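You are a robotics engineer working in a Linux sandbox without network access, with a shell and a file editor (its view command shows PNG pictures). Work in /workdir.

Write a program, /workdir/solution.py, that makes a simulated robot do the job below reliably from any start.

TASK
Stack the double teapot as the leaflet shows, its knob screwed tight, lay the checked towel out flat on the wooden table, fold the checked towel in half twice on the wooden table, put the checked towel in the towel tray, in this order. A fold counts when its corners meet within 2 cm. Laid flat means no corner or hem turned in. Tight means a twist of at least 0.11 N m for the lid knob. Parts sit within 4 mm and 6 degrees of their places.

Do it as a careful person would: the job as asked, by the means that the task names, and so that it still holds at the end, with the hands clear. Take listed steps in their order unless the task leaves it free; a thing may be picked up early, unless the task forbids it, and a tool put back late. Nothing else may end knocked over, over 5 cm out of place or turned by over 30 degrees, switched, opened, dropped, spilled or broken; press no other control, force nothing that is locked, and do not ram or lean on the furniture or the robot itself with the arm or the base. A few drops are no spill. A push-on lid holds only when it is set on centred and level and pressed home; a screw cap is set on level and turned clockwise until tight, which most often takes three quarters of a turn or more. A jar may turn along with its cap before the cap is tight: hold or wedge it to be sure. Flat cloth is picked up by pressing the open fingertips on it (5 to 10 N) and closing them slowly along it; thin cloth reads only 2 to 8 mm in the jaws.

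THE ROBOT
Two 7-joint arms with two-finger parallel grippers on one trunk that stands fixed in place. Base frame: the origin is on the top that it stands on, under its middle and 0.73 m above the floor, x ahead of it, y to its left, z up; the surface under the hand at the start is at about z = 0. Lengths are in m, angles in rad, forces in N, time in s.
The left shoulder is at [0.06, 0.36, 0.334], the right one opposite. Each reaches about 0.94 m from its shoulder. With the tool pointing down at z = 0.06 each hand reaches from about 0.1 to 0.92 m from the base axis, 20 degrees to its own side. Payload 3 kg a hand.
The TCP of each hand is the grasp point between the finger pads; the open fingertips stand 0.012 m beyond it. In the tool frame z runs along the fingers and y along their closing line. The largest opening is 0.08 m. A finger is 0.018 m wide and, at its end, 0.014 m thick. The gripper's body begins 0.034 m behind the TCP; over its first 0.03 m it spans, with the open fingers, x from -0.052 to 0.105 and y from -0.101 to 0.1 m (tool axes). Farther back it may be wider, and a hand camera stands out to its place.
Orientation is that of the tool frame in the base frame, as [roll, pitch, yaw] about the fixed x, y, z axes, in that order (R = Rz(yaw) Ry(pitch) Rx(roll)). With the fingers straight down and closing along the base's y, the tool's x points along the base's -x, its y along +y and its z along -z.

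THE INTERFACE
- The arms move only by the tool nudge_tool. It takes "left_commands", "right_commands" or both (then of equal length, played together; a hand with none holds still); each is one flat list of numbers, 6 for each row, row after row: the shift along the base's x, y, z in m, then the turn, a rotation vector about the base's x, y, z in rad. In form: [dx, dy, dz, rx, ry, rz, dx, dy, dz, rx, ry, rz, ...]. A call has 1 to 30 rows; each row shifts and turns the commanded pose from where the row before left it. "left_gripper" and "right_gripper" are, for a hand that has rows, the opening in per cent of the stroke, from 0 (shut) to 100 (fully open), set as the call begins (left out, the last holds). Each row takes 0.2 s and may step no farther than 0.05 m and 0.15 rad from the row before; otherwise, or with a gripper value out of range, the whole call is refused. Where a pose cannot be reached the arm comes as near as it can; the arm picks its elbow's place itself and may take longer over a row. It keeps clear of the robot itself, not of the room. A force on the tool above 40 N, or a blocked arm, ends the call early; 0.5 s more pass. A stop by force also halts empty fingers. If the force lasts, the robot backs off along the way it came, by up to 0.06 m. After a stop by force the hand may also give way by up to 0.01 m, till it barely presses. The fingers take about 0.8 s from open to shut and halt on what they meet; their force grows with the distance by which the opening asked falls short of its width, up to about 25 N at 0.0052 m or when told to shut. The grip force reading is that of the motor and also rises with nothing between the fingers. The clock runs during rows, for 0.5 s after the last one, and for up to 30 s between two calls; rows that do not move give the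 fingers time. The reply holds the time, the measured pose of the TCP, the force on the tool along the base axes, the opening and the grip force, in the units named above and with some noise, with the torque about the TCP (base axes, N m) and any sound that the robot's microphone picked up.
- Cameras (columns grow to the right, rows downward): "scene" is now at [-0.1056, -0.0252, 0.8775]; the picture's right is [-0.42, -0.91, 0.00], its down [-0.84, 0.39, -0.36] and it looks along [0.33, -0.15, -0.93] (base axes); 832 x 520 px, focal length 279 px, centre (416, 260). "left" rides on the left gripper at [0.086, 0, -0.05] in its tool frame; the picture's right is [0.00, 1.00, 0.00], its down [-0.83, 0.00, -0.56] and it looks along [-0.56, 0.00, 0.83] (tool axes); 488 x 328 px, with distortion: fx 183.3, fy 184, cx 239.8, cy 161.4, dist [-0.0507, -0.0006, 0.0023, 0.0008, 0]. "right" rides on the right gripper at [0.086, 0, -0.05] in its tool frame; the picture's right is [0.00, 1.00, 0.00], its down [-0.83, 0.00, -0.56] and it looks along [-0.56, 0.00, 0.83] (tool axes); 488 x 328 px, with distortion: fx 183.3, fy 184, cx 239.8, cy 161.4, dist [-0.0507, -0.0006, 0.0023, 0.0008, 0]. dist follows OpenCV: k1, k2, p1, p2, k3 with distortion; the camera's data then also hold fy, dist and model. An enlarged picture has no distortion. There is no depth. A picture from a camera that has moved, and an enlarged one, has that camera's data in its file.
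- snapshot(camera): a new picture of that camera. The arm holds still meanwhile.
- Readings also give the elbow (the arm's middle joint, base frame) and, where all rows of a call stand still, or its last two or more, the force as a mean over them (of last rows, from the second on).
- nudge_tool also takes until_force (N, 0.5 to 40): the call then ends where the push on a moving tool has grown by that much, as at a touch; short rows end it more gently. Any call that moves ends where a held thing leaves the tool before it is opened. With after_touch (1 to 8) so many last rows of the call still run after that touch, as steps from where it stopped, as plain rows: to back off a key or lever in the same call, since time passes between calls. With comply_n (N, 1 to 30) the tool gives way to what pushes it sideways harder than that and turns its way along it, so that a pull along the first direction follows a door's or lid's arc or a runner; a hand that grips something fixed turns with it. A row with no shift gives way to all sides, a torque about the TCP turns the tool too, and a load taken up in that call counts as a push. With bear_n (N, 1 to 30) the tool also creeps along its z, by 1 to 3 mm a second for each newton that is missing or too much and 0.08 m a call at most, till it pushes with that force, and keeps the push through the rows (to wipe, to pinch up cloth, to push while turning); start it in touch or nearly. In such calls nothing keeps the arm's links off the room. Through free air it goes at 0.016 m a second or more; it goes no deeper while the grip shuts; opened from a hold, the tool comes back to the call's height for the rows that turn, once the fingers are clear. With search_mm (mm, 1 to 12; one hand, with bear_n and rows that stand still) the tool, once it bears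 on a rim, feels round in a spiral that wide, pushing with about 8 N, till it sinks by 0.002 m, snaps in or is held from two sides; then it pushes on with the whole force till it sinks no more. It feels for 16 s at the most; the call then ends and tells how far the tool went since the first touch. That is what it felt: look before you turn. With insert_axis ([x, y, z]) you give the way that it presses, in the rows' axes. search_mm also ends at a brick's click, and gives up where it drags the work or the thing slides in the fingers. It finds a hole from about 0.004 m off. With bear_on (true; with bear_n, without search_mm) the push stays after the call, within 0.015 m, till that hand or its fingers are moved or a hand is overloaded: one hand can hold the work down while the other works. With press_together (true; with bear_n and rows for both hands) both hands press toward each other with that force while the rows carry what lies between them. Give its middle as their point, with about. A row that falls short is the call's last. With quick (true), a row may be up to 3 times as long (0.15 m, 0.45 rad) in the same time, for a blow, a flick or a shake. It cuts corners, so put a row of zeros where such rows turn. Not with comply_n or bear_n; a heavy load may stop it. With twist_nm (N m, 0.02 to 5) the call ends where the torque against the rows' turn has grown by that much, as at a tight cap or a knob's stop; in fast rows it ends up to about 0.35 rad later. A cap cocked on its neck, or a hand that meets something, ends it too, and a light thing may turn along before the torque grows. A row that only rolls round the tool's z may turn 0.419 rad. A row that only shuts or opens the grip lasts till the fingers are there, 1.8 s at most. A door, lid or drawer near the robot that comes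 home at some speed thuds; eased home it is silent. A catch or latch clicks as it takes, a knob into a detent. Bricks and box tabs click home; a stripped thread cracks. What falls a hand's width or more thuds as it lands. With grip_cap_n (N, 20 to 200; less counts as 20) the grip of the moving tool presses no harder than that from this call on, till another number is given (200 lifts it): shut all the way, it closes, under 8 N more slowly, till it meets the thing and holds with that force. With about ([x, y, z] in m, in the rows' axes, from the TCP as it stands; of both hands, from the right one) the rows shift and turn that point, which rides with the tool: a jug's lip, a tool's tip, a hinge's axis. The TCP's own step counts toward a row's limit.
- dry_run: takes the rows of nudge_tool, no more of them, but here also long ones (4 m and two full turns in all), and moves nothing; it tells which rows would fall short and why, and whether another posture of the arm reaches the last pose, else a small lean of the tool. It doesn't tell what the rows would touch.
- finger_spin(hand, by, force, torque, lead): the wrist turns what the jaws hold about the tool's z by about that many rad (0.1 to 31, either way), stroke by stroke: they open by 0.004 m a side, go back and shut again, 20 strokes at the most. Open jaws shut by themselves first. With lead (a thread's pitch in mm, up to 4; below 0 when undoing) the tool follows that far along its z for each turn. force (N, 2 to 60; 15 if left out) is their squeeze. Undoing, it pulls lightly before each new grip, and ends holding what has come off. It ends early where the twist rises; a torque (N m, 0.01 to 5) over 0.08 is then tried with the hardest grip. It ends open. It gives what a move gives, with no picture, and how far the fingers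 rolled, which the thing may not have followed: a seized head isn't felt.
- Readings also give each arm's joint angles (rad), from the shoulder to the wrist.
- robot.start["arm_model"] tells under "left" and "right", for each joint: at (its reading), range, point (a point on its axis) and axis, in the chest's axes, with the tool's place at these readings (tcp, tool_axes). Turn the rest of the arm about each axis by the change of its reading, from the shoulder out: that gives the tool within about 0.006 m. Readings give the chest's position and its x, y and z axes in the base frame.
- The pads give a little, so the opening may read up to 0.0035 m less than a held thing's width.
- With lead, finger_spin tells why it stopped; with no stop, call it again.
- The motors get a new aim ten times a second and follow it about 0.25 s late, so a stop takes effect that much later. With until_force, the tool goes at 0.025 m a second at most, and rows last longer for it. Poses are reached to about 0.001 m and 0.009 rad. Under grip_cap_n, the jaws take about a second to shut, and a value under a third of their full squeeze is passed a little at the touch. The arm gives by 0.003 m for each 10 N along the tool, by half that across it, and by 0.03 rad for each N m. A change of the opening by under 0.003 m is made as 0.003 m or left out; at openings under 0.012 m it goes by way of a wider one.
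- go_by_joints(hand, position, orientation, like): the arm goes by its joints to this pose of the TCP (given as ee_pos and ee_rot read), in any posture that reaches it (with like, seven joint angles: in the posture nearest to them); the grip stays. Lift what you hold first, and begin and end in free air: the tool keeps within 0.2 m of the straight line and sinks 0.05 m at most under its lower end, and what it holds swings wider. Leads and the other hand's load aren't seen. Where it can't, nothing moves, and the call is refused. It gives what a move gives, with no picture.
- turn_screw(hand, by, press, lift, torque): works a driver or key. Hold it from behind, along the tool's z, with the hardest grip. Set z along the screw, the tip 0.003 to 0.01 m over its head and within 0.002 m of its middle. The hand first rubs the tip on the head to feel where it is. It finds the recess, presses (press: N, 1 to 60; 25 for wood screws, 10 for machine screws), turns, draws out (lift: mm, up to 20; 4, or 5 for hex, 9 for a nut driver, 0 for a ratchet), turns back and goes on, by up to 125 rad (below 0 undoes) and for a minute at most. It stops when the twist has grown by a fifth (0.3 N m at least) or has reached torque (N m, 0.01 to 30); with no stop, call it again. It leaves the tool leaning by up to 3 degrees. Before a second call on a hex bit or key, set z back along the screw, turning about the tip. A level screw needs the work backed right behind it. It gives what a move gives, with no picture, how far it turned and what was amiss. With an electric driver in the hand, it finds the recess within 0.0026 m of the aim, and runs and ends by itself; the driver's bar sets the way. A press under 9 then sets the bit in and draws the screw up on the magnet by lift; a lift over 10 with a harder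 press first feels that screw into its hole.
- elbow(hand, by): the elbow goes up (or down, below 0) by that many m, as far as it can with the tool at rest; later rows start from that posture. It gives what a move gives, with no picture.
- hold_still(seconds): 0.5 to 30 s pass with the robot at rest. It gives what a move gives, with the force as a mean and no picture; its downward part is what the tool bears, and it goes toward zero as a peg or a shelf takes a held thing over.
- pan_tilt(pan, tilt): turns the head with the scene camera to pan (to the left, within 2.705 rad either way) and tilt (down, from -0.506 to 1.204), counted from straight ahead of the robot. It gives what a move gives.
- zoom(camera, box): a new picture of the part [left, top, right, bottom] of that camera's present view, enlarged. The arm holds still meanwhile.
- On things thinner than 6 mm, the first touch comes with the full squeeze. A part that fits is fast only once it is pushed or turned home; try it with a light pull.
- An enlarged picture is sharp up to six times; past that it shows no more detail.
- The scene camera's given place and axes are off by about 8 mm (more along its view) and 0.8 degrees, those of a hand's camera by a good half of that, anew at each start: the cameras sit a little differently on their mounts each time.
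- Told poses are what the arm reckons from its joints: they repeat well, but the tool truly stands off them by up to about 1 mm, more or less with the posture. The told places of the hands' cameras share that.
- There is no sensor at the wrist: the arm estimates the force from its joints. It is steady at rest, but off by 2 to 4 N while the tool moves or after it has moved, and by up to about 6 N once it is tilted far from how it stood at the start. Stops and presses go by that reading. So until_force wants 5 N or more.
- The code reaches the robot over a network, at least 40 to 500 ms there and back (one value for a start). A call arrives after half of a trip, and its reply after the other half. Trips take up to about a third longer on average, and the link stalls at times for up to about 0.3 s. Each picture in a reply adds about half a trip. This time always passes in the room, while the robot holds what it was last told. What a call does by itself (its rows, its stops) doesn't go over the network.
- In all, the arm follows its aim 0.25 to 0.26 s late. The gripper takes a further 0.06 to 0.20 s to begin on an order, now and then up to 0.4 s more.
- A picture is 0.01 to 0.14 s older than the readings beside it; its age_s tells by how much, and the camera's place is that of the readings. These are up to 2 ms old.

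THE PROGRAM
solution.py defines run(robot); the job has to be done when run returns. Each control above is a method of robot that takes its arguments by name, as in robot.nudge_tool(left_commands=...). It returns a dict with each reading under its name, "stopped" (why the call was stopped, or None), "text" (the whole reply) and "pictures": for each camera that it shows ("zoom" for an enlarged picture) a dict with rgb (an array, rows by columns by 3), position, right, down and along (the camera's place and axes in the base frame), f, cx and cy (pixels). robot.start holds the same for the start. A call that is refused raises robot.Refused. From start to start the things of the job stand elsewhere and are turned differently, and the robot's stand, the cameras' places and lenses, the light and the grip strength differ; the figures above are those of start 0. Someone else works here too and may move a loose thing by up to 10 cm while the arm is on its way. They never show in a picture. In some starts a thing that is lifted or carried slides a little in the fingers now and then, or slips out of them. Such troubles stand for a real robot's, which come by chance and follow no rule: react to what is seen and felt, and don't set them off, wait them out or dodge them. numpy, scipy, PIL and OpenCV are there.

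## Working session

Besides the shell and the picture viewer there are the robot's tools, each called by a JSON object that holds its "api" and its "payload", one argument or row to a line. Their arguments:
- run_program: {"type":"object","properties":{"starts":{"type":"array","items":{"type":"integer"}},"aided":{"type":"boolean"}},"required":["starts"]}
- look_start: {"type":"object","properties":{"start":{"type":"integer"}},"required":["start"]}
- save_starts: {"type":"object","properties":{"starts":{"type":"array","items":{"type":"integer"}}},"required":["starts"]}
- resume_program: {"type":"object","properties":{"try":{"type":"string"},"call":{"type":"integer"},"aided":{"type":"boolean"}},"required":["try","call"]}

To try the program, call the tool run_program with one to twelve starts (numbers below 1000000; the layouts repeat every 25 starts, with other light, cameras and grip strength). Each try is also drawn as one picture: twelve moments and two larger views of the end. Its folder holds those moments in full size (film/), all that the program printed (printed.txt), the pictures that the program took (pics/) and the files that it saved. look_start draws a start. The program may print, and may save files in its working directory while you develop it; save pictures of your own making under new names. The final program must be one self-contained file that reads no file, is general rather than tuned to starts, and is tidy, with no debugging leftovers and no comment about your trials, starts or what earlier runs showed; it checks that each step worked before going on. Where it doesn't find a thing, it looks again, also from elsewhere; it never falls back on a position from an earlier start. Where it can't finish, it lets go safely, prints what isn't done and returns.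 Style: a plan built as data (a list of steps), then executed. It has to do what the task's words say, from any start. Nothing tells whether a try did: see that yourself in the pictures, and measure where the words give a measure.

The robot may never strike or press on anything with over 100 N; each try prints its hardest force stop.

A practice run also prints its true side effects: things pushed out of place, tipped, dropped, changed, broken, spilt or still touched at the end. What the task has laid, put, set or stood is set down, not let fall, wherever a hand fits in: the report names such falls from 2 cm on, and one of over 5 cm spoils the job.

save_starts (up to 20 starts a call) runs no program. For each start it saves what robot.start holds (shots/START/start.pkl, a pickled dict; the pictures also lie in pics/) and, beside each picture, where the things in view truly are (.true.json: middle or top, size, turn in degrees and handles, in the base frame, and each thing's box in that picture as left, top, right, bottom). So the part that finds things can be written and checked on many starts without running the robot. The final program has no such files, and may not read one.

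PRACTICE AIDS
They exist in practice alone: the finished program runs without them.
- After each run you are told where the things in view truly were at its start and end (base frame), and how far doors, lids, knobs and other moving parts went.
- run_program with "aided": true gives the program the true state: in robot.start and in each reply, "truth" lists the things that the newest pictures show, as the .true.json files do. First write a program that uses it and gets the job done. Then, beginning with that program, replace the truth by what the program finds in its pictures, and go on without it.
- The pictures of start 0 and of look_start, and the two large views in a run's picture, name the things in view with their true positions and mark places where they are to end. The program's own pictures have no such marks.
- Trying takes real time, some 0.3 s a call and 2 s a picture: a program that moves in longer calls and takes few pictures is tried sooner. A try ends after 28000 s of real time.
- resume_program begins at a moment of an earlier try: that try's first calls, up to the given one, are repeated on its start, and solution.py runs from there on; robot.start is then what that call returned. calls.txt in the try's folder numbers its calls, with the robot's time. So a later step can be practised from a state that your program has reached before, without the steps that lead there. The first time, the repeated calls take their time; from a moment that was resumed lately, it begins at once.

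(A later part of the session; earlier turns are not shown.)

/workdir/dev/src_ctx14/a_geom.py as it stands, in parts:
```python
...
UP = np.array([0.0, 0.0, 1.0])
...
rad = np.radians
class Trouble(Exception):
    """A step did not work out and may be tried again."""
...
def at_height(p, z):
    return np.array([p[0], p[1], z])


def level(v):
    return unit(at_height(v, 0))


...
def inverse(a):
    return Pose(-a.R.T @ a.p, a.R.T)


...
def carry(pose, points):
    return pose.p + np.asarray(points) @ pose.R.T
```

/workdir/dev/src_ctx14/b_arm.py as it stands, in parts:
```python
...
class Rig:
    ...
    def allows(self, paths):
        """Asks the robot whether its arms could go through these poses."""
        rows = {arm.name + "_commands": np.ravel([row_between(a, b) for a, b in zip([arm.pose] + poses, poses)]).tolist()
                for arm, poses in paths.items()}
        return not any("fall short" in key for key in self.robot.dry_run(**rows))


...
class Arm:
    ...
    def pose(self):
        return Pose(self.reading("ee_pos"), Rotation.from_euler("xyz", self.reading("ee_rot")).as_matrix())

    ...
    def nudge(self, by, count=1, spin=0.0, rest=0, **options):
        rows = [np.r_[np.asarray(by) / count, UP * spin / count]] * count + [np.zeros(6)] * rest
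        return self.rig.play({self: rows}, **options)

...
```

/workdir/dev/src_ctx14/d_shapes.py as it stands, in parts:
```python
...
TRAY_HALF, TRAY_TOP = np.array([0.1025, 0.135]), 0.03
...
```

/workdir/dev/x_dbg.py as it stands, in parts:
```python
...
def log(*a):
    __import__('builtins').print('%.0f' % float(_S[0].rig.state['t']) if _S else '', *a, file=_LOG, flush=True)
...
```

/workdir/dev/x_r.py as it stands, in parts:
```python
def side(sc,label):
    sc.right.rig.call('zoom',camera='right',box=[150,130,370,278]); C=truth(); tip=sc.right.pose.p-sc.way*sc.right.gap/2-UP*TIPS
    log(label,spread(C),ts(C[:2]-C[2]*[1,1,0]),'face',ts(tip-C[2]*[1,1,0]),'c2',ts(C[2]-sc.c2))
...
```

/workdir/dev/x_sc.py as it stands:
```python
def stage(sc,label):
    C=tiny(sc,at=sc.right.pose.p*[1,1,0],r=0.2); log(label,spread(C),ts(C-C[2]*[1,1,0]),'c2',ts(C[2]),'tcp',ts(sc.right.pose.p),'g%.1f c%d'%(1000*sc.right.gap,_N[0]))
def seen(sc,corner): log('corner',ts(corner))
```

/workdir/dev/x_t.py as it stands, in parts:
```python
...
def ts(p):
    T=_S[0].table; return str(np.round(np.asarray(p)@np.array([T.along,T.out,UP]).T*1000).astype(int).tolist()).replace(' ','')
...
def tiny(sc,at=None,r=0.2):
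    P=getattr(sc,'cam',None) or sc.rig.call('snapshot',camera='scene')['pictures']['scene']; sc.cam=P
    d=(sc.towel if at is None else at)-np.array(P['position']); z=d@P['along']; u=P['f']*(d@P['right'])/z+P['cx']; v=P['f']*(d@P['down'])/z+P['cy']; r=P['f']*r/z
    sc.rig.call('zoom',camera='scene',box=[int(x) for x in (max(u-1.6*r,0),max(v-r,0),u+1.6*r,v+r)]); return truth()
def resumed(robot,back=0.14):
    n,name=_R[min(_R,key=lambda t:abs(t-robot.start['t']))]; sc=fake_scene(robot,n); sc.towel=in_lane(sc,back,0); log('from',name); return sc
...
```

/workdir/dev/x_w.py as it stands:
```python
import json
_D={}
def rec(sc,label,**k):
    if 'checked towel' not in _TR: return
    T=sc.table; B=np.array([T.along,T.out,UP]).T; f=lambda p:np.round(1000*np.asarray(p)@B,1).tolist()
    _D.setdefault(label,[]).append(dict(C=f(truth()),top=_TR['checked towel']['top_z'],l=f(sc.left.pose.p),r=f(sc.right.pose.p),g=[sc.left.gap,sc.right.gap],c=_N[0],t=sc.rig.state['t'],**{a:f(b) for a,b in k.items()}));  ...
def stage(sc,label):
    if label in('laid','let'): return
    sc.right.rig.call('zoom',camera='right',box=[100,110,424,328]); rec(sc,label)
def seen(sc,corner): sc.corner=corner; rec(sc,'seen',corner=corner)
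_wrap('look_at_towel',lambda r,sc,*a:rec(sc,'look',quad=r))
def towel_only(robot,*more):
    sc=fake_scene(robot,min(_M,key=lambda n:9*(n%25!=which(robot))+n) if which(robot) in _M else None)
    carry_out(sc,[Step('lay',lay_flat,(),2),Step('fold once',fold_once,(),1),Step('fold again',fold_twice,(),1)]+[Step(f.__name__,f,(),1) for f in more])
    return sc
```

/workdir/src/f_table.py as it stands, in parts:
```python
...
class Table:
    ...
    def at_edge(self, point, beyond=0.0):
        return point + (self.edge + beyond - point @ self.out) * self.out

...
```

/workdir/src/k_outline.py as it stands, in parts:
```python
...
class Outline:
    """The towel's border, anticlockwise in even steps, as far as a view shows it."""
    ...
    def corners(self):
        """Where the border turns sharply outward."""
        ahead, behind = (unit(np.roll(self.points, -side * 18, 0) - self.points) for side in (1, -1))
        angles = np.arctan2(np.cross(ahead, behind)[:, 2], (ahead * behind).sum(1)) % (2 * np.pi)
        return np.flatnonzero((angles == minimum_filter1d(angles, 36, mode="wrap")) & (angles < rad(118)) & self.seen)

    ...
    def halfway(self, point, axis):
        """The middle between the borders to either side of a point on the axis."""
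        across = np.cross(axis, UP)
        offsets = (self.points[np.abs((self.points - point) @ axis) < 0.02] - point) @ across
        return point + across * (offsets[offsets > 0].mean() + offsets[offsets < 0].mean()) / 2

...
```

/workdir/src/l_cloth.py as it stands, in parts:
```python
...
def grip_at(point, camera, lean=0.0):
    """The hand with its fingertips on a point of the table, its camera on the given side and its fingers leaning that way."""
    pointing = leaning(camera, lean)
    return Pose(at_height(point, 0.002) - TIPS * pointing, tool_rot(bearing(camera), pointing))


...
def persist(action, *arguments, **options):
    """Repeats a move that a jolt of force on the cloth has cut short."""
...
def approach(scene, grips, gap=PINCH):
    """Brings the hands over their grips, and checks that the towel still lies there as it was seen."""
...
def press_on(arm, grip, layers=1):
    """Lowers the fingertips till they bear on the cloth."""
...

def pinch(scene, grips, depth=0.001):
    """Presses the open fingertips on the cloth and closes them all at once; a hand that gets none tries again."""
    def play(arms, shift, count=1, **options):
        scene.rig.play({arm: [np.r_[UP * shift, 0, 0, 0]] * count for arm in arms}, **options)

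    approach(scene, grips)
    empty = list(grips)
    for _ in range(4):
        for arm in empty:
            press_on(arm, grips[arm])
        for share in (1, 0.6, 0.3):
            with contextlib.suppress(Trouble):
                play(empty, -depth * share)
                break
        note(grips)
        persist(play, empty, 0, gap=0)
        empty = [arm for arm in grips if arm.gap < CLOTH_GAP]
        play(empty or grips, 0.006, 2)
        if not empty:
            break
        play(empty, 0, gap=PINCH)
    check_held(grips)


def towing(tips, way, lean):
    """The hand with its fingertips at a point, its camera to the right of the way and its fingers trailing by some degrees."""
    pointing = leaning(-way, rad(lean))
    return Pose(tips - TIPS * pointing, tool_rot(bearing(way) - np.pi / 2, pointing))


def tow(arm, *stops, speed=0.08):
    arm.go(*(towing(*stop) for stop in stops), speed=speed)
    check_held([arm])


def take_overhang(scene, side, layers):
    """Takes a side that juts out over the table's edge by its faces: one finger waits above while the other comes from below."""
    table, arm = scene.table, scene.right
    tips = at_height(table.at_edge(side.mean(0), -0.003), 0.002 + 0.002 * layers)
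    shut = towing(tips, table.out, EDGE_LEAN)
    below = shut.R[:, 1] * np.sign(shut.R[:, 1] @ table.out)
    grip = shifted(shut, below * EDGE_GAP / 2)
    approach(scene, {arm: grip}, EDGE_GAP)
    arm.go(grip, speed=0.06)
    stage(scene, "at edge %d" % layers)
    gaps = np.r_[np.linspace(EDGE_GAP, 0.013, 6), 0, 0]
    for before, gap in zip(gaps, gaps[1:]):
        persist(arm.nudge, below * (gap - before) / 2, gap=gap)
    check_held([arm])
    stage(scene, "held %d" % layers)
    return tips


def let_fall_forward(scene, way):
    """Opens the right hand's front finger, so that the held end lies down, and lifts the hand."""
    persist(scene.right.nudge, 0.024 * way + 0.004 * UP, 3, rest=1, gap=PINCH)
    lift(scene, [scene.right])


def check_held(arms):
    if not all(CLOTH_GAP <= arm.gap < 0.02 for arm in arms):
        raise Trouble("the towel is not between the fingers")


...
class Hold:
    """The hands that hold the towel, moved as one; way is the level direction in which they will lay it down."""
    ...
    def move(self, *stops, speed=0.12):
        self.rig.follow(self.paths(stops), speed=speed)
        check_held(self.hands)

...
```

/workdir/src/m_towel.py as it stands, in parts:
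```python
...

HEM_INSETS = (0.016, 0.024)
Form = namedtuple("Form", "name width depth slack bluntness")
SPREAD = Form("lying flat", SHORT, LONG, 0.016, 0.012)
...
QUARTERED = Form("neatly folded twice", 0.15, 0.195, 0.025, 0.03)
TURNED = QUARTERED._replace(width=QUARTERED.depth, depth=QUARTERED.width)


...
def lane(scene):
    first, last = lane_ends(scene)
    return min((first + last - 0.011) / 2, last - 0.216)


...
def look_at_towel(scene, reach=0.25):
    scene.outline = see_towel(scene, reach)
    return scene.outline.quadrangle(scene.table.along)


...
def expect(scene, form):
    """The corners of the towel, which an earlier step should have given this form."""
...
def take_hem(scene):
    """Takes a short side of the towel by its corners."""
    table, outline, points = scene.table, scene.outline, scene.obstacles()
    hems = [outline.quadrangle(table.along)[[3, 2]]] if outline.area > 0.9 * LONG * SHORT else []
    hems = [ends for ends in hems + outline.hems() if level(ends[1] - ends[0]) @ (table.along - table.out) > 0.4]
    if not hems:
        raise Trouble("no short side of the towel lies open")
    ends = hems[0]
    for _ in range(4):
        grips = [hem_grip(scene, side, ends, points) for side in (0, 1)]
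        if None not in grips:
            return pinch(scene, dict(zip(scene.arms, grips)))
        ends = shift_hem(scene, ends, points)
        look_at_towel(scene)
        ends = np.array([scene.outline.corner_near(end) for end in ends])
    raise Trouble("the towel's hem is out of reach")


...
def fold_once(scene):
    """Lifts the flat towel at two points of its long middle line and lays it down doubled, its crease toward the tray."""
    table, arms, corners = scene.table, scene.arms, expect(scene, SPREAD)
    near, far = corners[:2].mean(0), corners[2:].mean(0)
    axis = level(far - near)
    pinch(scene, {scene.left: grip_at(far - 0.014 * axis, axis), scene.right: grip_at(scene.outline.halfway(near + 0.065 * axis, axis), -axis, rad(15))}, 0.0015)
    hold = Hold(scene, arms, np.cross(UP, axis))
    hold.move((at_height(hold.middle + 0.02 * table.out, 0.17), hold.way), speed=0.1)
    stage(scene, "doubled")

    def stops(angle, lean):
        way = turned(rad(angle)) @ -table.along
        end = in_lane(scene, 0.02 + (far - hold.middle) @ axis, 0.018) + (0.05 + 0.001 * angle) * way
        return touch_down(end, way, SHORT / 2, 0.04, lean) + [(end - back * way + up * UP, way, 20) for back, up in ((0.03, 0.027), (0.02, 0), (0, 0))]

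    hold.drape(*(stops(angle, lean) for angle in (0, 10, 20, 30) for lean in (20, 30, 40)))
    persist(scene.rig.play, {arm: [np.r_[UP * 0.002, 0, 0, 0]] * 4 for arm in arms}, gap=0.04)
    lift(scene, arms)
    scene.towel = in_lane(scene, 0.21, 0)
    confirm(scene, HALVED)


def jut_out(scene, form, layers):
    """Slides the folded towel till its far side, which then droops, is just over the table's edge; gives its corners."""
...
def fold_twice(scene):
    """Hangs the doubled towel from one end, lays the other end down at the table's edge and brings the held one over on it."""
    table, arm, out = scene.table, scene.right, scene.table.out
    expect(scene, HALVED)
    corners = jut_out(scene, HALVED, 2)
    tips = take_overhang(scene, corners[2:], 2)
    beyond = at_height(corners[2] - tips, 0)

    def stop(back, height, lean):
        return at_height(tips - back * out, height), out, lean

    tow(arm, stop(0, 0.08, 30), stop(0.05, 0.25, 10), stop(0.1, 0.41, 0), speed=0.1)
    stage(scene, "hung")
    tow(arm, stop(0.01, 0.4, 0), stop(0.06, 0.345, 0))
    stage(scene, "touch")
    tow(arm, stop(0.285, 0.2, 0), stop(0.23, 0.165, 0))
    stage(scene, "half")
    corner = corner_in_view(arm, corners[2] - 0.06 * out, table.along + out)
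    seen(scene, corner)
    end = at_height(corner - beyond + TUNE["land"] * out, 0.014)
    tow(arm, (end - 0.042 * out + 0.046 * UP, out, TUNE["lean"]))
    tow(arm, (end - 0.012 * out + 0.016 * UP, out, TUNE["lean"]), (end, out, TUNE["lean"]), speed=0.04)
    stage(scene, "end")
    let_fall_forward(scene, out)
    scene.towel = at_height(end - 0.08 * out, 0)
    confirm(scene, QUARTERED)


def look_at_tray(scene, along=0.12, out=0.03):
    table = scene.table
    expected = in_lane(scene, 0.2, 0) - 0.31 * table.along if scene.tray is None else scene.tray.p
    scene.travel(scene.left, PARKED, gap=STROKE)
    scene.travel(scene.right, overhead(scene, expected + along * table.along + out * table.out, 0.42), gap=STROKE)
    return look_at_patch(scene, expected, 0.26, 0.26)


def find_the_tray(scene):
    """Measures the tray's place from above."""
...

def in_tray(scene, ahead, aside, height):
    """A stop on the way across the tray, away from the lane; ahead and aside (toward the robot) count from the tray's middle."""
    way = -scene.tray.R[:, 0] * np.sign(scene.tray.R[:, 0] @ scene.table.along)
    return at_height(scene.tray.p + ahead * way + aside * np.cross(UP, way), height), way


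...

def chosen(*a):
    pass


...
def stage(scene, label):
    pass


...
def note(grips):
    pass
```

{"api": "resume_program", "payload": {
  "try": "119_start5",
  "call": 25,
  "aided": true
}}

```text
start 5: the program ran to its end; ended at 205 s after 72 calls; force stops 2, the hardest at 40 N; side effects: none; picture: runs/136_start5/film.png
truly, at the start (base frame, m): enamel kettle middle [0.559, -0.315, 0.06], turned 45.0 degrees; enamel teapot middle [0.733, -0.476, 0.045], turned 49.0 degrees; tea strainer middle [0.85, -0.352, 0.032], turned -153.0 degrees; teapot lid middle [0.762, -0.23, 0.026], turned 89.0 degrees; knob collar middle [0.516, -0.124, 0.004], turned 52.0 degrees; lid knob middle [0.677, -0.117, 0.01], turned -78.0 degrees; checked towel middle [0.387, -0.03, 0.01], its own corners [[0.573, -0.005, 0.001], [0.36, 0.169, 0.001], [0.385, -0.038, 0.012], [0.399, -0.235, 0.002]], 60% lying open; wooden table top [0.265, -0.251, 0.0], turned 135.0 degrees; towel tray top [0.156, 0.129, 0.004], turned 133.0 degrees; teapot leaflet middle [0.49, -0.661, 0.133], turned 138.0 degrees; drying board middle [0.622, -0.339, 0.005], turned 135.0 degrees
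truly, at the end (base frame, m): enamel kettle middle [0.559, -0.315, 0.06], turned 45.0 degrees; enamel teapot middle [0.733, -0.476, 0.045], turned 49.0 degrees; tea strainer middle [0.85, -0.352, 0.032], turned -153.0 degrees; teapot lid middle [0.762, -0.23, 0.026], turned 89.0 degrees; knob collar middle [0.516, -0.124, 0.004], turned 52.0 degrees; lid knob middle [0.677, -0.117, 0.01], turned -78.0 degrees; checked towel middle [0.424, -0.041, 0.006], its own corners [[0.545, -0.034, 0.005], [0.509, 0.021, 0.022], [0.538, -0.037, 0.002], [0.538, -0.045, 0.004]], 30% lying open; wooden table top [0.265, -0.251, 0.0], turned 135.0 degrees; towel tray top [0.156, 0.129, 0.004], turned 133.0 degrees; towel tray middle [0.156, 0.129, 0.015], turned 133.0 degrees
```

```bash
cd /workdir && ./sm 136 200 | tr ';' '\n'; C=4 dev/last 12 0.62 136
```

```text
5: from 119:5:25
 see .1136 [288 393 291 394] mis 12 c3 o0.99 t0.01 z [1 1]
 pinch l 2.9 r 2.1
 doubled 397 [[-10,397,24],[-17,17,21],[0,0,23],[-9,385,23]] c2 [345,6,23] tcp [346,76,171] g2.1 c17
 see .0598 [144 407 142 398] mis 19 c26 F1 [-5,12,-1] [-35,39,0] e413
 slide [-13,47,0]
 see .0597 [145 399 144 408] mis 18 c35 F1 [-5,12,-2] [-35,38,0] e413
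 slide [0,7,0]
 see .0592 [144 394 140 405] mis 17 c44 F1 [-4,11,-3] [-35,38,0] e412
 at edge 2 401 [[0,402,-6],[-35,38,1],[0,0,1],[4,390,-3]] c2 [406,40,1] tcp [332,439,0] g56.0 c49
 held 2 398 [[-5,398,10],[-35,38,1],[0,0,1],[0,389,4]] c2 [406,40,1] tcp [332,415,16] g2.9 c57
 hung 391 [[-34,68,414],[-28,15,47],[0,0,30],[-30,67,413]] c2 [395,298,30] tcp [333,309,422] g2.9 c59
 touch 349 [[-32,45,350],[-61,21,21],[0,0,5],[-30,42,347]] c2 [402,359,5] tcp [333,350,357] g2.9 c61
 half 206 [[-33,-123,169],[-68,11,21],[0,0,6],[-32,-132,153]] c2 [407,354,6] tcp [333,178,178] g2.9 c63
 corner [407,355,0]
 end 74 [[2,4,14],[-68,11,21],[0,0,6],[4,-6,7]] c2 [407,354,6] tcp [337,339,26] g2.9 c67
 see .0335 [156 206 170 190] mis 18 c72 F2 74 [[3,7,5],[-62,21,22],[0,0,2],[6,-6,4]] z43
 
```

View /workdir/pics/m0.png

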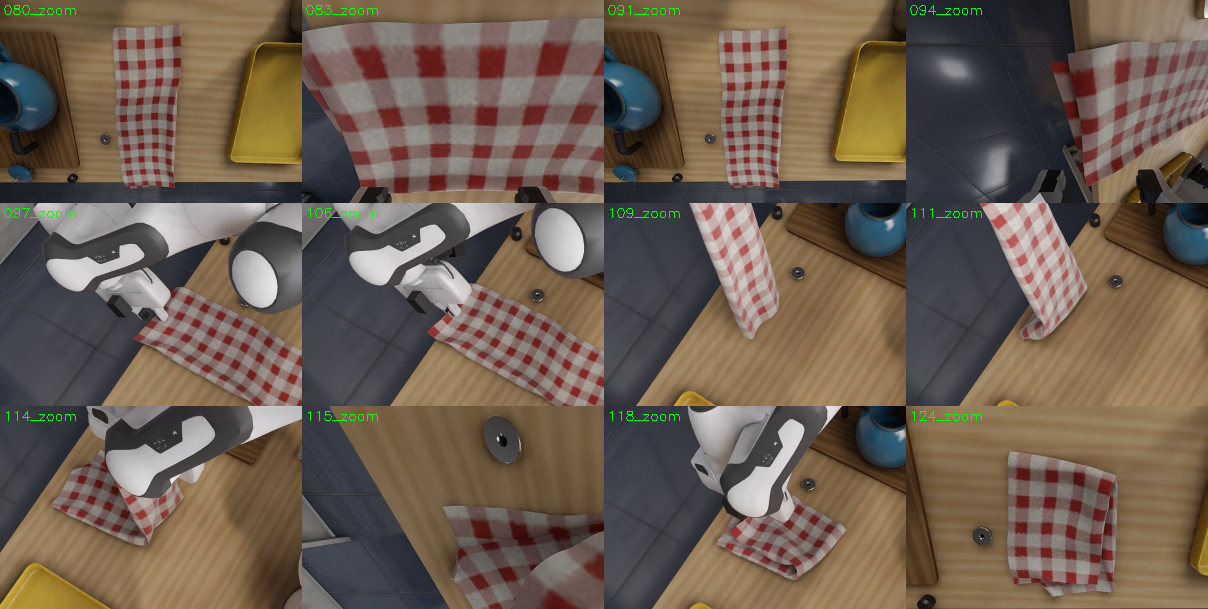

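```bash
cd /workdir && echo "136:5:42 136:5:51" >> dev/points.txt; sed -n '40,53p' runs/136_start5/calls.txt | tr '\n' ';'; cat > dev/x_e.py <<'E'
def off(sc,label):
    C=tiny(sc,at=sc.right.pose.p*[1,1,0]+0.03*sc.table.along,r=0.13); log(label,ts(C[0]-C[3]),ts(C[1]-C[2]),'c1-tcp',ts(C[1]-sc.right.pose.p*[1,1,0]),'c0-tcp',ts(C[0]-sc.left.pose.p*[1,1,0]),'z%.0f'%(1000*sc.right.pose.p[2]))
def run(robot):
    sc=resumed(robot,0.21); T=sc.table; hold=Hold(sc,sc.arms,np.cross(UP,level(sc.left.pose.p-sc.right.pose.p))); way=-T.along
    end=at_height(hold.middle-0.02*T.out,0); end=end+(lane(sc)-0.08-end@T.along)*T.along; off(sc,'up')
    for i,(back,z) in enumerate([(0.23,0.166),(0.2,0.148),(0.17,0.138),(0.13,0.128),(0.03,0.045),(0.02,0.018),(0,0.018)]):
        hold.move((end-back*way+z*UP,way,20),speed=0.08); off(sc,'s%d'%i)
E
./mx dev/x_w.py dev/x_sc.py
```

```text
40 96.8 s nudge_tool;41 97.2 s snapshot;42 97.8 s zoom;43 98.4 s dry_run;44 100.7 s nudge_tool;45 104.5 s nudge_tool;46 107.2 s nudge_tool;47 108.9 s nudge_tool;48 110.6 s nudge_tool;49 115.1 s nudge_tool;50 117.8 s nudge_tool;51 118.2 s zoom;52 122.0 s nudge_tool;53 122.5 s zoom;
```

{"api": "resume_program", "payload": {
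  "try": "136_start5",
  "call": 42,
  "aided": true
}}

```text
start 5: the program ran to its end; ended at 117 s after 16 calls; force stops 2, the hardest at 40 N; side effects: check towel is still touched; picture: runs/137_start5/film.png
truly, at the start (base frame, m): enamel kettle middle [0.559, -0.315, 0.06], turned 45.0 degrees; enamel teapot middle [0.733, -0.476, 0.045], turned 49.0 degrees; tea strainer middle [0.85, -0.352, 0.032], turned -153.0 degrees; teapot lid middle [0.762, -0.23, 0.026], turned 89.0 degrees; knob collar middle [0.516, -0.124, 0.004], turned 52.0 degrees; lid knob middle [0.677, -0.117, 0.01], turned -78.0 degrees; checked towel middle [0.387, -0.03, 0.01], its own corners [[0.573, -0.005, 0.001], [0.36, 0.169, 0.001], [0.385, -0.038, 0.012], [0.399, -0.235, 0.002]], 60% lying open; wooden table top [0.265, -0.251, 0.0], turned 135.0 degrees; towel tray top [0.156, 0.129, 0.004], turned 133.0 degrees; teapot leaflet middle [0.49, -0.661, 0.133], turned 138.0 degrees; drying board middle [0.622, -0.339, 0.005], turned 135.0 degrees
truly, at the end (base frame, m): enamel kettle middle [0.559, -0.315, 0.06], turned 45.0 degrees; enamel teapot middle [0.733, -0.476, 0.045], turned 49.0 degrees; tea strainer middle [0.85, -0.352, 0.032], turned -153.0 degrees; teapot lid middle [0.762, -0.23, 0.026], turned 89.0 degrees; knob collar middle [0.516, -0.124, 0.004], turned 52.0 degrees; lid knob middle [0.677, -0.117, 0.01], turned -78.0 degrees; checked towel middle [0.352, -0.1, 0.003], its own corners [[0.543, 0.0, 0.001], [0.264, -0.236, 0.001], [0.258, -0.287, 0.001], [0.538, -0.012, 0.002]], 53% lying open; wooden table top [0.265, -0.251, 0.0], turned 135.0 degrees; towel tray top [0.156, 0.129, 0.004], turned 133.0 degrees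; towel tray middle [0.156, 0.129, 0.015], turned 133.0 degrees
```

```bash
cd /workdir && ./sm 137 200 | tr ';' '\n'; C=4 dev/last 8 0.62 137
```

```text
5: from 136:5:42
 up [-3,11,1] [-17,17,-1] c1-tcp [-20,-52,21] c0-tcp [1,18,24] z171
 s0 [-1,12,-2] [-15,22,-2] c1-tcp [-10,-32,14] c0-tcp [10,18,20] z168
 s1 [2,13,-2] [-16,14,0] c1-tcp [-3,-36,1] c0-tcp [11,18,2] z149
 s2 [4,13,4] [-23,32,0] c1-tcp [18,-38,1] c0-tcp [43,17,5] z139
 s3 [-9,12,0] [-27,35,0] c1-tcp [38,-36,1] c0-tcp [55,20,1] z129
 s4 [-9,12,0] [-33,42,0] c1-tcp [94,-36,1] c0-tcp [123,19,1] z46
 s5 [-6,12,-1] [-32,40,0] c1-tcp [103,-36,1] c0-tcp [132,18,1] z19
 s6 [-5,12,-1] [-32,40,0] c1-tcp [104,-36,1] c0-tcp [133,20,1] z19
 
```

View /workdir/pics/m0.png

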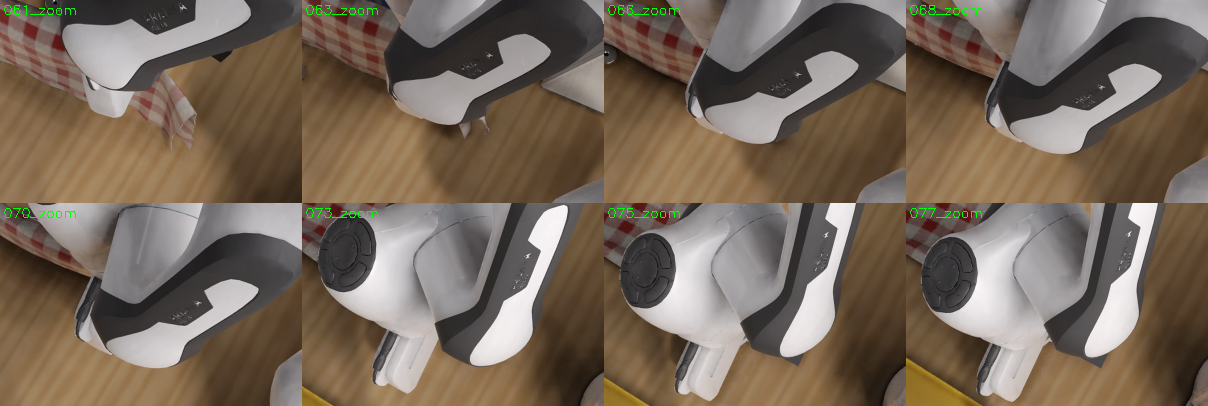

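```bash
cd /workdir; python - <<'E'
p='/workdir/src/m_towel.py'; s=open(p).read()
s=s.replace('grip_at(scene.outline.halfway(near + 0.065 * axis, axis), -axis, rad(15))','grip_at(near + 0.022 * axis, -axis, rad(20))')
open(p,'w').write(s)
E
cat > dev/x_e.py <<'E'
def run(robot):
    sc=resumed(robot,0.22); fold_once(sc); fold_twice(sc)
E
./mx dev/x_w.py dev/x_sc.py
```

```text
(no output)
```

{"api": "resume_program", "payload": {
  "try": "119_start5",
  "call": 25,
  "aided": true
}}

```text
start 5: the program crashed; ended at 128 s after 30 calls; force stops 1, the hardest at 40 N; side effects: none; picture: runs/138_start5/film.png
truly, at the start (base frame, m): enamel kettle middle [0.559, -0.315, 0.06], turned 45.0 degrees; enamel teapot middle [0.733, -0.476, 0.045], turned 49.0 degrees; tea strainer middle [0.85, -0.352, 0.032], turned -153.0 degrees; teapot lid middle [0.762, -0.23, 0.026], turned 89.0 degrees; knob collar middle [0.516, -0.124, 0.004], turned 52.0 degrees; lid knob middle [0.677, -0.117, 0.01], turned -78.0 degrees; checked towel middle [0.387, -0.03, 0.01], its own corners [[0.573, -0.005, 0.001], [0.36, 0.169, 0.001], [0.385, -0.038, 0.012], [0.399, -0.235, 0.002]], 60% lying open; wooden table top [0.265, -0.251, 0.0], turned 135.0 degrees; towel tray top [0.156, 0.129, 0.004], turned 133.0 degrees; teapot leaflet middle [0.49, -0.661, 0.133], turned 138.0 degrees; drying board middle [0.622, -0.339, 0.005], turned 135.0 degrees
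truly, at the end (base frame, m): enamel kettle middle [0.559, -0.315, 0.06], turned 45.0 degrees; enamel teapot middle [0.733, -0.476, 0.045], turned 49.0 degrees; tea strainer middle [0.85, -0.352, 0.032], turned -153.0 degrees; teapot lid middle [0.762, -0.23, 0.026], turned 89.0 degrees; knob collar middle [0.516, -0.124, 0.004], turned 52.0 degrees; lid knob middle [0.677, -0.117, 0.01], turned -78.0 degrees; checked towel middle [0.384, -0.114, 0.002], its own corners [[0.568, 0.002, 0.007], [0.299, -0.291, 0.001], [0.281, -0.303, 0.001], [0.577, -0.039, 0.001]], 56% lying open; wooden table top [0.265, -0.251, 0.0], turned 135.0 degrees; towel tray top [0.156, 0.129, 0.004], turned 133.0 degrees
Traceback (most recent call last):
  File "solution.py", line 2154, in run
    sc=resumed(robot,0.22); fold_once(sc); fold_twice(sc)
                            ~~~~~~~~~^^^^
  File "solution.py", line 1815, in fold_once
    confirm(scene, HALVED)
    ~~~~~~~^^^^^^^^^^^^^^^
  File "solution.py", line 1716, in confirm
    raise Trouble("the towel is not " + form.name)
<run_path>.Trouble: the towel is not neatly folded once
```

```bash
cd /workdir && cut -c1-200 runs/138*/log.txt; cut -d' ' -f1,9-21,28- runs/138_start5/joints.txt | sed -n 7,22p
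```

```text
64 from 119:5:25
66   see 0.1136 [289 392 292 393] mis 11 c3 open 0.99 top 0.01 z [1 1]
83    spike in row 1 (right hand 10
104   pinch l 2.9 (F6 z-0.2) r 2.7 (F4 z2.6)
107 doubled 415 [[-34,414,40],[-26,21,23],[0,0,30],[-30,390,7]] c2 [361,-6,30] tcp [347,36,172] g2.7 c21
128   see 0.0640 [142 438 130 395] mis 63 c30 F1 [-35,23,6] [4,21,0] e413
9 0.244 0.22 0.23 2.944 -0.51 0.349 0.152 0.49 0.026 0.014 0.256 -0.236 0.016 0.496 0.5 1.4 9.7
10 0.239 0.215 0.239 2.944 -0.499 0.354 0.143 0.49 0.026 0.014 0.256 -0.236 0.017 0.497 0.5 2.8 4.2
11 0.241 0.218 0.236 2.943 -0.508 0.349 0.148 0.49 0.026 0.014 0.257 -0.235 0.017 0.497 0.5 2.5 3.3
12 0.243 0.222 0.234 2.941 -0.51 0.349 0.15 0.49 0.026 0.014 0.257 -0.235 0.016 0.0 0.027 0.7 4.3
13 0.243 0.222 0.234 2.941 -0.51 0.349 0.15 0.49 0.026 0.026 0.257 -0.235 0.016 0.0 0.027 0.8 4.3
14 0.243 0.222 0.234 2.941 -0.51 0.349 0.15 0.49 0.026 0.026 0.257 -0.235 0.016 0.503 0.027 1.0 4.3
15 0.243 0.22 0.234 2.941 -0.508 0.349 0.15 0.49 0.026 0.014 0.257 -0.235 0.016 0.476 0.027 1.5 3.6
16 0.243 0.22 0.234 2.941 -0.508 0.349 0.15 0.49 0.025 0.014 0.257 -0.235 0.016 0.491 0.027 5.5 3.6
17 0.243 0.22 0.234 2.941 -0.508 0.349 0.15 0.49 0.026 0.014 0.257 -0.235 0.016 0.029 0.027 6.1 3.7
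18 0.213 0.161 0.288 2.96 -0.424 0.38 0.089 0.49 0.026 0.024 0.257 -0.235 0.028 0.029 0.027 1.0 2.0
19 0.319 -0.457 0.353 2.936 0.094 0.974 -0.291 0.504 0.04 0.168 0.271 -0.22 0.172 0.029 0.027 0.1 1.5
23 -0.028 -0.375 0.433 2.925 -0.414 0.794 -0.037 0.598 -0.062 0.165 0.351 -0.31 0.167 0.029 0.027 0.7 3.0
24 0.073 0.133 0.7 2.902 -0.74 0.635 0.768 0.487 0.047 0.043 0.24 -0.2 0.047 0.029 0.027 0.2 3.0
25 0.136 0.319 0.684 2.827 -0.901 0.677 0.988 0.468 0.068 0.017 0.218 -0.178 0.02 0.028 0.027 3.9 2.8
26 0.115 0.278 0.717 2.843 -0.848 0.675 0.948 0.467 0.069 0.024 0.218 -0.178 0.028 0.398 0.396 1.2 1.3
27 0.07 -0.059 0.92 2.932 -0.326 0.682 0.559 0.467 0.068 0.074 0.218 -0.178 0.077 0.398 0.396 0.6 2.4
```

```bash
cd /workdir; python - <<'E'
p='/workdir/src/l_cloth.py'; s=open(p).read()
a=s.index('def pinch('); b=s.index('def towing')
s=s[:a]+'''def pinch(scene, grips, depth=0.001):
    """Presses the open fingertips on the cloth, closes them all at once and checks that each hand has some."""
    for arm in sorted(grips, key=lambda arm: arm is scene.left):
        press_on(arm, grips[arm])
        for share in (1, 1, 0.7, 0.4):
            with contextlib.suppress(Trouble):
                arm.nudge(-UP * depth * share)
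                break
    note(grips)
    persist(scene.rig.play, {arm: [np.zeros(6)] for arm in grips}, gap=0)
    scene.rig.play({arm: [np.r_[UP * 0.006, 0, 0, 0]] * 2 for arm in grips})
    check_held(grips)


'''+s[b:]
open(p,'w').write(s)
p='/workdir/src/m_towel.py'; s=open(p).read()
a=s.index('    pinch(scene, {scene.left: grip_at(far'); b=s.index('    hold = Hold(scene, arms, np.cross(UP, axis))')
s=s[:a]+'''    grips = {scene.right: grip_at(near + 0.022 * axis, -axis, rad(20)), scene.left: grip_at(far - 0.014 * axis, axis)}
    approach(scene, grips)
    press_on(scene.left, grips[scene.left])
    for arm, grip in grips.items():
        pinch(scene, {arm: grip}, 0.0017)
'''+s[b:]
s=s.replace('''            return pinch(scene, dict(zip(scene.arms, grips)))''','''            approach(scene, dict(zip(scene.arms, grips)))
            return pinch(scene, dict(zip(scene.arms, grips)))''')
open(p,'w').write(s)
E
./mx dev/x_w.py dev/x_sc.py
```

```text
(no output)
```

{"api": "resume_program", "payload": {
  "try": "119_start5",
  "call": 25,
  "aided": true
}}

```text
start 5: the program crashed; ended at 141 s after 40 calls; force stops 3, the hardest at 40 N; side effects: none; picture: runs/139_start5/film.png
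truly, at the start (base frame, m): enamel kettle middle [0.559, -0.315, 0.06], turned 45.0 degrees; enamel teapot middle [0.733, -0.476, 0.045], turned 49.0 degrees; tea strainer middle [0.85, -0.352, 0.032], turned -153.0 degrees; teapot lid middle [0.762, -0.23, 0.026], turned 89.0 degrees; knob collar middle [0.516, -0.124, 0.004], turned 52.0 degrees; lid knob middle [0.677, -0.117, 0.01], turned -78.0 degrees; checked towel middle [0.387, -0.03, 0.01], its own corners [[0.573, -0.005, 0.001], [0.36, 0.169, 0.001], [0.385, -0.038, 0.012], [0.399, -0.235, 0.002]], 60% lying open; wooden table top [0.265, -0.251, 0.0], turned 135.0 degrees; towel tray top [0.156, 0.129, 0.004], turned 133.0 degrees; teapot leaflet middle [0.49, -0.661, 0.133], turned 138.0 degrees; drying board middle [0.622, -0.339, 0.005], turned 135.0 degrees
truly, at the end (base frame, m): enamel kettle middle [0.559, -0.315, 0.06], turned 45.0 degrees; enamel teapot middle [0.733, -0.476, 0.045], turned 49.0 degrees; tea strainer middle [0.85, -0.352, 0.032], turned -153.0 degrees; teapot lid middle [0.762, -0.23, 0.026], turned 89.0 degrees; knob collar middle [0.516, -0.124, 0.004], turned 52.0 degrees; lid knob middle [0.677, -0.117, 0.01], turned -78.0 degrees; checked towel middle [0.405, -0.079, 0.002], its own corners [[0.596, 0.023, -0.001], [0.321, -0.26, 0.001], [0.312, -0.268, 0.001], [0.59, 0.011, 0.0]], 54% lying open; wooden table top [0.265, -0.251, 0.0], turned 135.0 degrees; towel tray top [0.156, 0.129, 0.004], turned 133.0 degrees
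Traceback (most recent call last):
  File "solution.py", line 2149, in run
    sc=resumed(robot,0.22); fold_once(sc); fold_twice(sc)
                                           ~~~~~~~~~~^^^^
  File "solution.py", line 1834, in fold_twice
    corners = jut_out(scene, HALVED, 2)
  File "solution.py", line 1826, in jut_out
    confirm(scene, form)
    ~~~~~~~^^^^^^^^^^^^^
  File "solution.py", line 1706, in confirm
    raise Trouble("the towel is not " + form.name)
<run_path>.Trouble: the towel is not neatly folded once
```

```bash
cd /workdir && cut -c1-200 runs/139*/log.txt;  C=4 dev/last 12 0.62 139
```

```text
64 from 119:5:25
66   see 0.1136 [289 392 292 393] mis 11 c3 open 0.99 top 0.01 z [1 1]
83    spike in row 1 (right hand 10
85    spike in row 1 (right hand 11
87    spike in row 1 (right hand 13
89   pinch r 2.1 (F6 z2.7)
99   pinch l 2.8 (F6 z-0.1)
102 doubled 405 [[-23,405,24],[-25,12,24],[0,0,28],[-23,392,22]] c2 [360,-2,28] tcp [347,37,172] g2.1 c22
123   see 0.0600 [145 410 137 395] mis 23 c31 F1 [-5,12,0] [1,13,0] e412
136   slide [-12,49,0]
140   see 0.0600 [144 404 134 405] mis 32 c40 F1 [-4,13,-1] [1,12,0] e413
```

View /workdir/pics/m0.png

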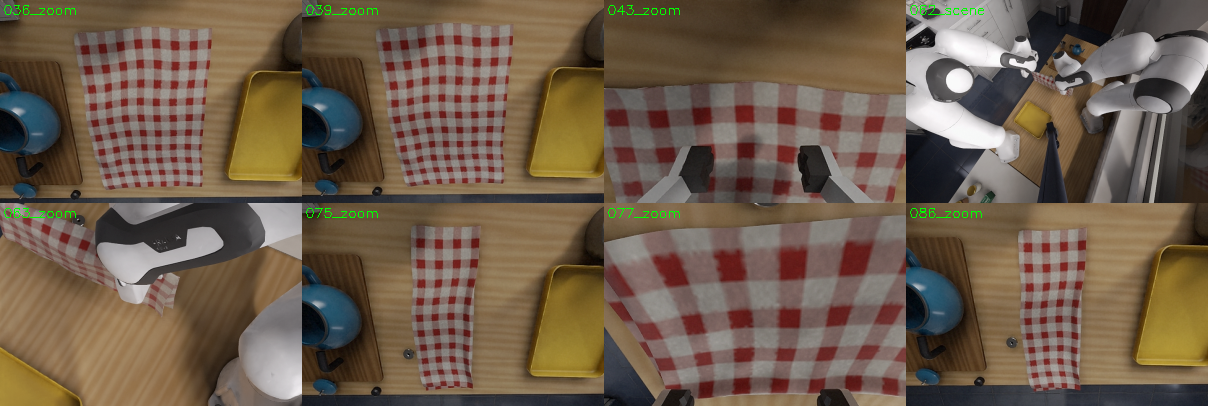

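```bash
cd /workdir && python - <<'E'
p='/workdir/src/m_towel.py'; s=open(p).read()
a=s.index('def in_tray'); b=s.index('def chosen')
s=s[:a]+'''def way_into_tray(scene):
    """The stops by which the right hand can lay the hanging packet lengthwise in the tray."""
    axis = scene.tray.R[:, 1] * np.sign(scene.tray.R[:, 1] @ scene.table.out)
    for aside, ahead in itertools.product((0, 0.012, 0.024), (0, -0.015, 0.015)):
        end = at_height(scene.tray.p + (0.07 + ahead) * axis + (HEM_ASIDE + aside) * np.cross(axis, UP), 0)
        stops = [(end - back * axis + height * UP, axis, lean)
                 for back, height, lean in ((0.175, 0.235, 10), (0.175, 0.195, 20), (0.14, 0.145, 20), (0.03, 0.05, 20), (0, 0.022, 20))]
        if scene.rig.allows({scene.right: [towing(*stop) for stop in stops]}):
            return stops
    raise Trouble("the arm has no room over the tray")


def put_in_tray(scene):
    """Takes the folded towel by all its hems, close to the corners, and lays it in the tray."""
    arm, out = scene.right, scene.table.out
    find_the_tray(scene)
    look_at_towel(scene, 0.16)
    expect(scene, QUARTERED)
    tips = take_overhang(scene, jut_out(scene, QUARTERED, 4)[2:].mean(0) + HEM_ASIDE * scene.table.along, 4)
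    tow(arm, (at_height(tips, 0.08), out, 30), (at_height(tips - 0.05 * out, 0.235), out, 10))
    stage(scene, "up")
    stops = way_into_tray(scene)
    tow(arm, stops[0])
    tow(arm, *stops[1:], speed=0.05)
    stage(scene, "in")
    let_fall_forward(scene, stops[-1][1])
    stage(scene, "put")
    scene.towel = scene.tray.p
    scene.outline = Outline(look_at_tray(scene), scene.tray.p, 0.2)
    stage(scene, "free")
    if (np.abs(carry(inverse(scene.tray), scene.outline.points)[:, :2]) > TRAY_HALF + 0.025).any():
        raise Trouble("the towel is not wholly in the tray")


'''+s[b:]
s=s.replace('TURNED = QUARTERED._replace(width=QUARTERED.depth, depth=QUARTERED.width)\n','').replace('HEM_INSETS = (0.016, 0.024)','HEM_INSETS, HEM_ASIDE = (0.016, 0.024), 0.015')
s=s.replace('take_overhang(scene, corners[2:], 2)','take_overhang(scene, corners[2:].mean(0), 2)')
open(p,'w').write(s)
p='/workdir/src/l_cloth.py'; s=open(p).read()
s=s.replace('def take_overhang(scene, side, layers)','def take_overhang(scene, point, layers)').replace('table.at_edge(side.mean(0), -0.003)','table.at_edge(point, -0.003)')
open(p,'w').write(s)
E
cat >> dev/x_w.py <<'E'
_lies=lies
def lies(sc,form):
    # loose teapot parts lie beside the towel only in towel-only runs
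    if form is SPREAD or not LOOSE: return _lies(sc,form)
    m=Outline.misfit; Outline.misfit=lambda *a:0
    try: return _lies(sc,form)
    finally: Outline.misfit=m
LOOSE=True
E
echo "139:5:56" >> dev/points.txt; sed -n 56p runs/139_start5/calls.txt
cat > dev/x_e.py <<'E'
def run(robot):
    sc=resumed(robot,0.21); fold_twice(sc); put_in_tray(sc)
E
./mx dev/x_w.py dev/x_sc.py
```

```text
56 123.0 s zoom
```

{"api": "resume_program", "payload": {
  "try": "139_start5",
  "call": 56,
  "aided": true
}}

```text
start 5: the program crashed; ended at 271 s after 83 calls; force stops 3, the hardest at 40 N; side effects: none; picture: runs/140_start5/film.png
truly, at the start (base frame, m): enamel kettle middle [0.559, -0.315, 0.06], turned 45.0 degrees; enamel teapot middle [0.733, -0.476, 0.045], turned 49.0 degrees; tea strainer middle [0.85, -0.352, 0.032], turned -153.0 degrees; teapot lid middle [0.762, -0.23, 0.026], turned 89.0 degrees; knob collar middle [0.516, -0.124, 0.004], turned 52.0 degrees; lid knob middle [0.677, -0.117, 0.01], turned -78.0 degrees; checked towel middle [0.387, -0.03, 0.01], its own corners [[0.573, -0.005, 0.001], [0.36, 0.169, 0.001], [0.385, -0.038, 0.012], [0.399, -0.235, 0.002]], 60% lying open; wooden table top [0.265, -0.251, 0.0], turned 135.0 degrees; towel tray top [0.156, 0.129, 0.004], turned 133.0 degrees; teapot leaflet middle [0.49, -0.661, 0.133], turned 138.0 degrees; drying board middle [0.622, -0.339, 0.005], turned 135.0 degrees
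truly, at the end (base frame, m): enamel kettle middle [0.559, -0.315, 0.06], turned 45.0 degrees; enamel teapot middle [0.733, -0.476, 0.045], turned 49.0 degrees; tea strainer middle [0.85, -0.352, 0.032], turned -153.0 degrees; teapot lid middle [0.762, -0.23, 0.026], turned 89.0 degrees; knob collar middle [0.516, -0.124, 0.004], turned 52.0 degrees; lid knob middle [0.677, -0.117, 0.01], turned -78.0 degrees; checked towel middle [0.204, 0.08, 0.015], its own corners [[0.243, 0.189, 0.005], [0.298, -0.039, 0.003], [0.308, -0.046, 0.002], [0.235, 0.157, 0.005]], 37% lying open; wooden table top [0.265, -0.251, 0.0], turned 135.0 degrees; towel tray top [0.162, 0.133, 0.004], turned 133.0 degrees; towel tray middle [0.162, 0.133, 0.015], turned 133.0 degrees
Traceback (most recent call last):
  File "solution.py", line 2154, in run
    sc=resumed(robot,0.21); fold_twice(sc); put_in_tray(sc)
                                            ~~~~~~~~~~~^^^^
  File "solution.py", line 1906, in put_in_tray
    raise Trouble("the towel is not wholly in the tray")
<run_path>.Trouble: the towel is not wholly in the tray
```

```bash
cd /workdir && cut -c1-200 runs/140*/log.txt;  C=4 dev/last 16 0.62 140
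```

```text
123 from 139:5:56
125   see 0.0600 [146 412 142 396] mis 22 c3 F1 [-5,12,0] [1,13,0] e412
138   slide [-12,47,0]
143   see 0.0596 [145 399 137 403] mis 22 c12 F1 [-5,12,-2] [1,13,0] e412
151 at edge 2 406 [[-2,407,-4],[1,13,1],[0,0,1],[3,395,-2]] c2 [407,33,1] tcp [328,439,1] g56.0 c18
162 held 2 405 [[-24,404,19],[1,13,1],[0,0,1],[-6,394,1]] c2 [405,39,1] tcp [329,415,16] g4.2 c26
168 hung 410 [[-63,43,432],[7,8,42],[0,0,29],[-59,57,410]] c2 [392,306,29] tcp [329,309,421] g4.1 c28
172 touch 369 [[-66,-6,367],[-1,7,15],[0,0,3],[-62,6,343]] c2 [395,395,3] tcp [329,348,357] g4.1 c30
179 half 250 [[-76,-159,183],[-4,-8,5],[0,0,5],[-69,-150,153]] c2 [402,376,5] tcp [327,179,177] g4.1 c32
179 corner [403,376,0]
186 end 68 [[-67,8,16],[-5,-8,5],[0,0,5],[-34,-18,4]] c2 [402,377,5] tcp [334,359,26] g4.2 c36
195   see 0.0307 [171 187 131 203] mis 20 c41 F2 60 [[-59,11,2],[-5,-8,5],[0,0,5],[-34,-18,4]] z29
203   see 0.0308 [171 191 131 203] mis 19 c47 F2 60 [[-59,11,2],[-5,-8,5],[0,0,5],[-34,-18,4]] z29
216   slide [-12,57,0]
220   see 0.0305 [171 183 131 203] mis 21 c56 F2 60 [[-59,13,2],[-5,-8,3],[0,0,1],[-35,-18,5]] z29
228 at edge 4 60 [[-59,13,1],[-5,-8,4],[0,0,4],[-35,-18,4]] c2 [395,430,4] tcp [348,441,5] g55.6 c61
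239 held 4 56 [[-56,-6,13],[-4,-7,7],[0,0,9],[-35,-23,6]] c2 [393,427,9] tcp [348,417,20] g14.3 c69
244 up 256 [[-57,-62,242],[-5,-8,3],[0,0,0],[-42,-47,225]] c2 [395,430,0] tcp [347,362,246] g14.1 c71
260 in 240 [[-219,96,29],[-11,-3,3],[0,0,2],[-202,85,9]] c2 [251,186,2] tcp [43,277,34] g14.1 c76
264 put 243 [[-212,120,5],[-12,-2,3],[0,0,2],[-195,92,5]] c2 [250,185,2] tcp [43,301,88] g50.3 c79
270 free 243 [[-212,120,5],[-12,-2,3],[0,0,2],[-195,92,5]] c2 [250,185,2] tcp [146,202,421] g79.9 c83
```

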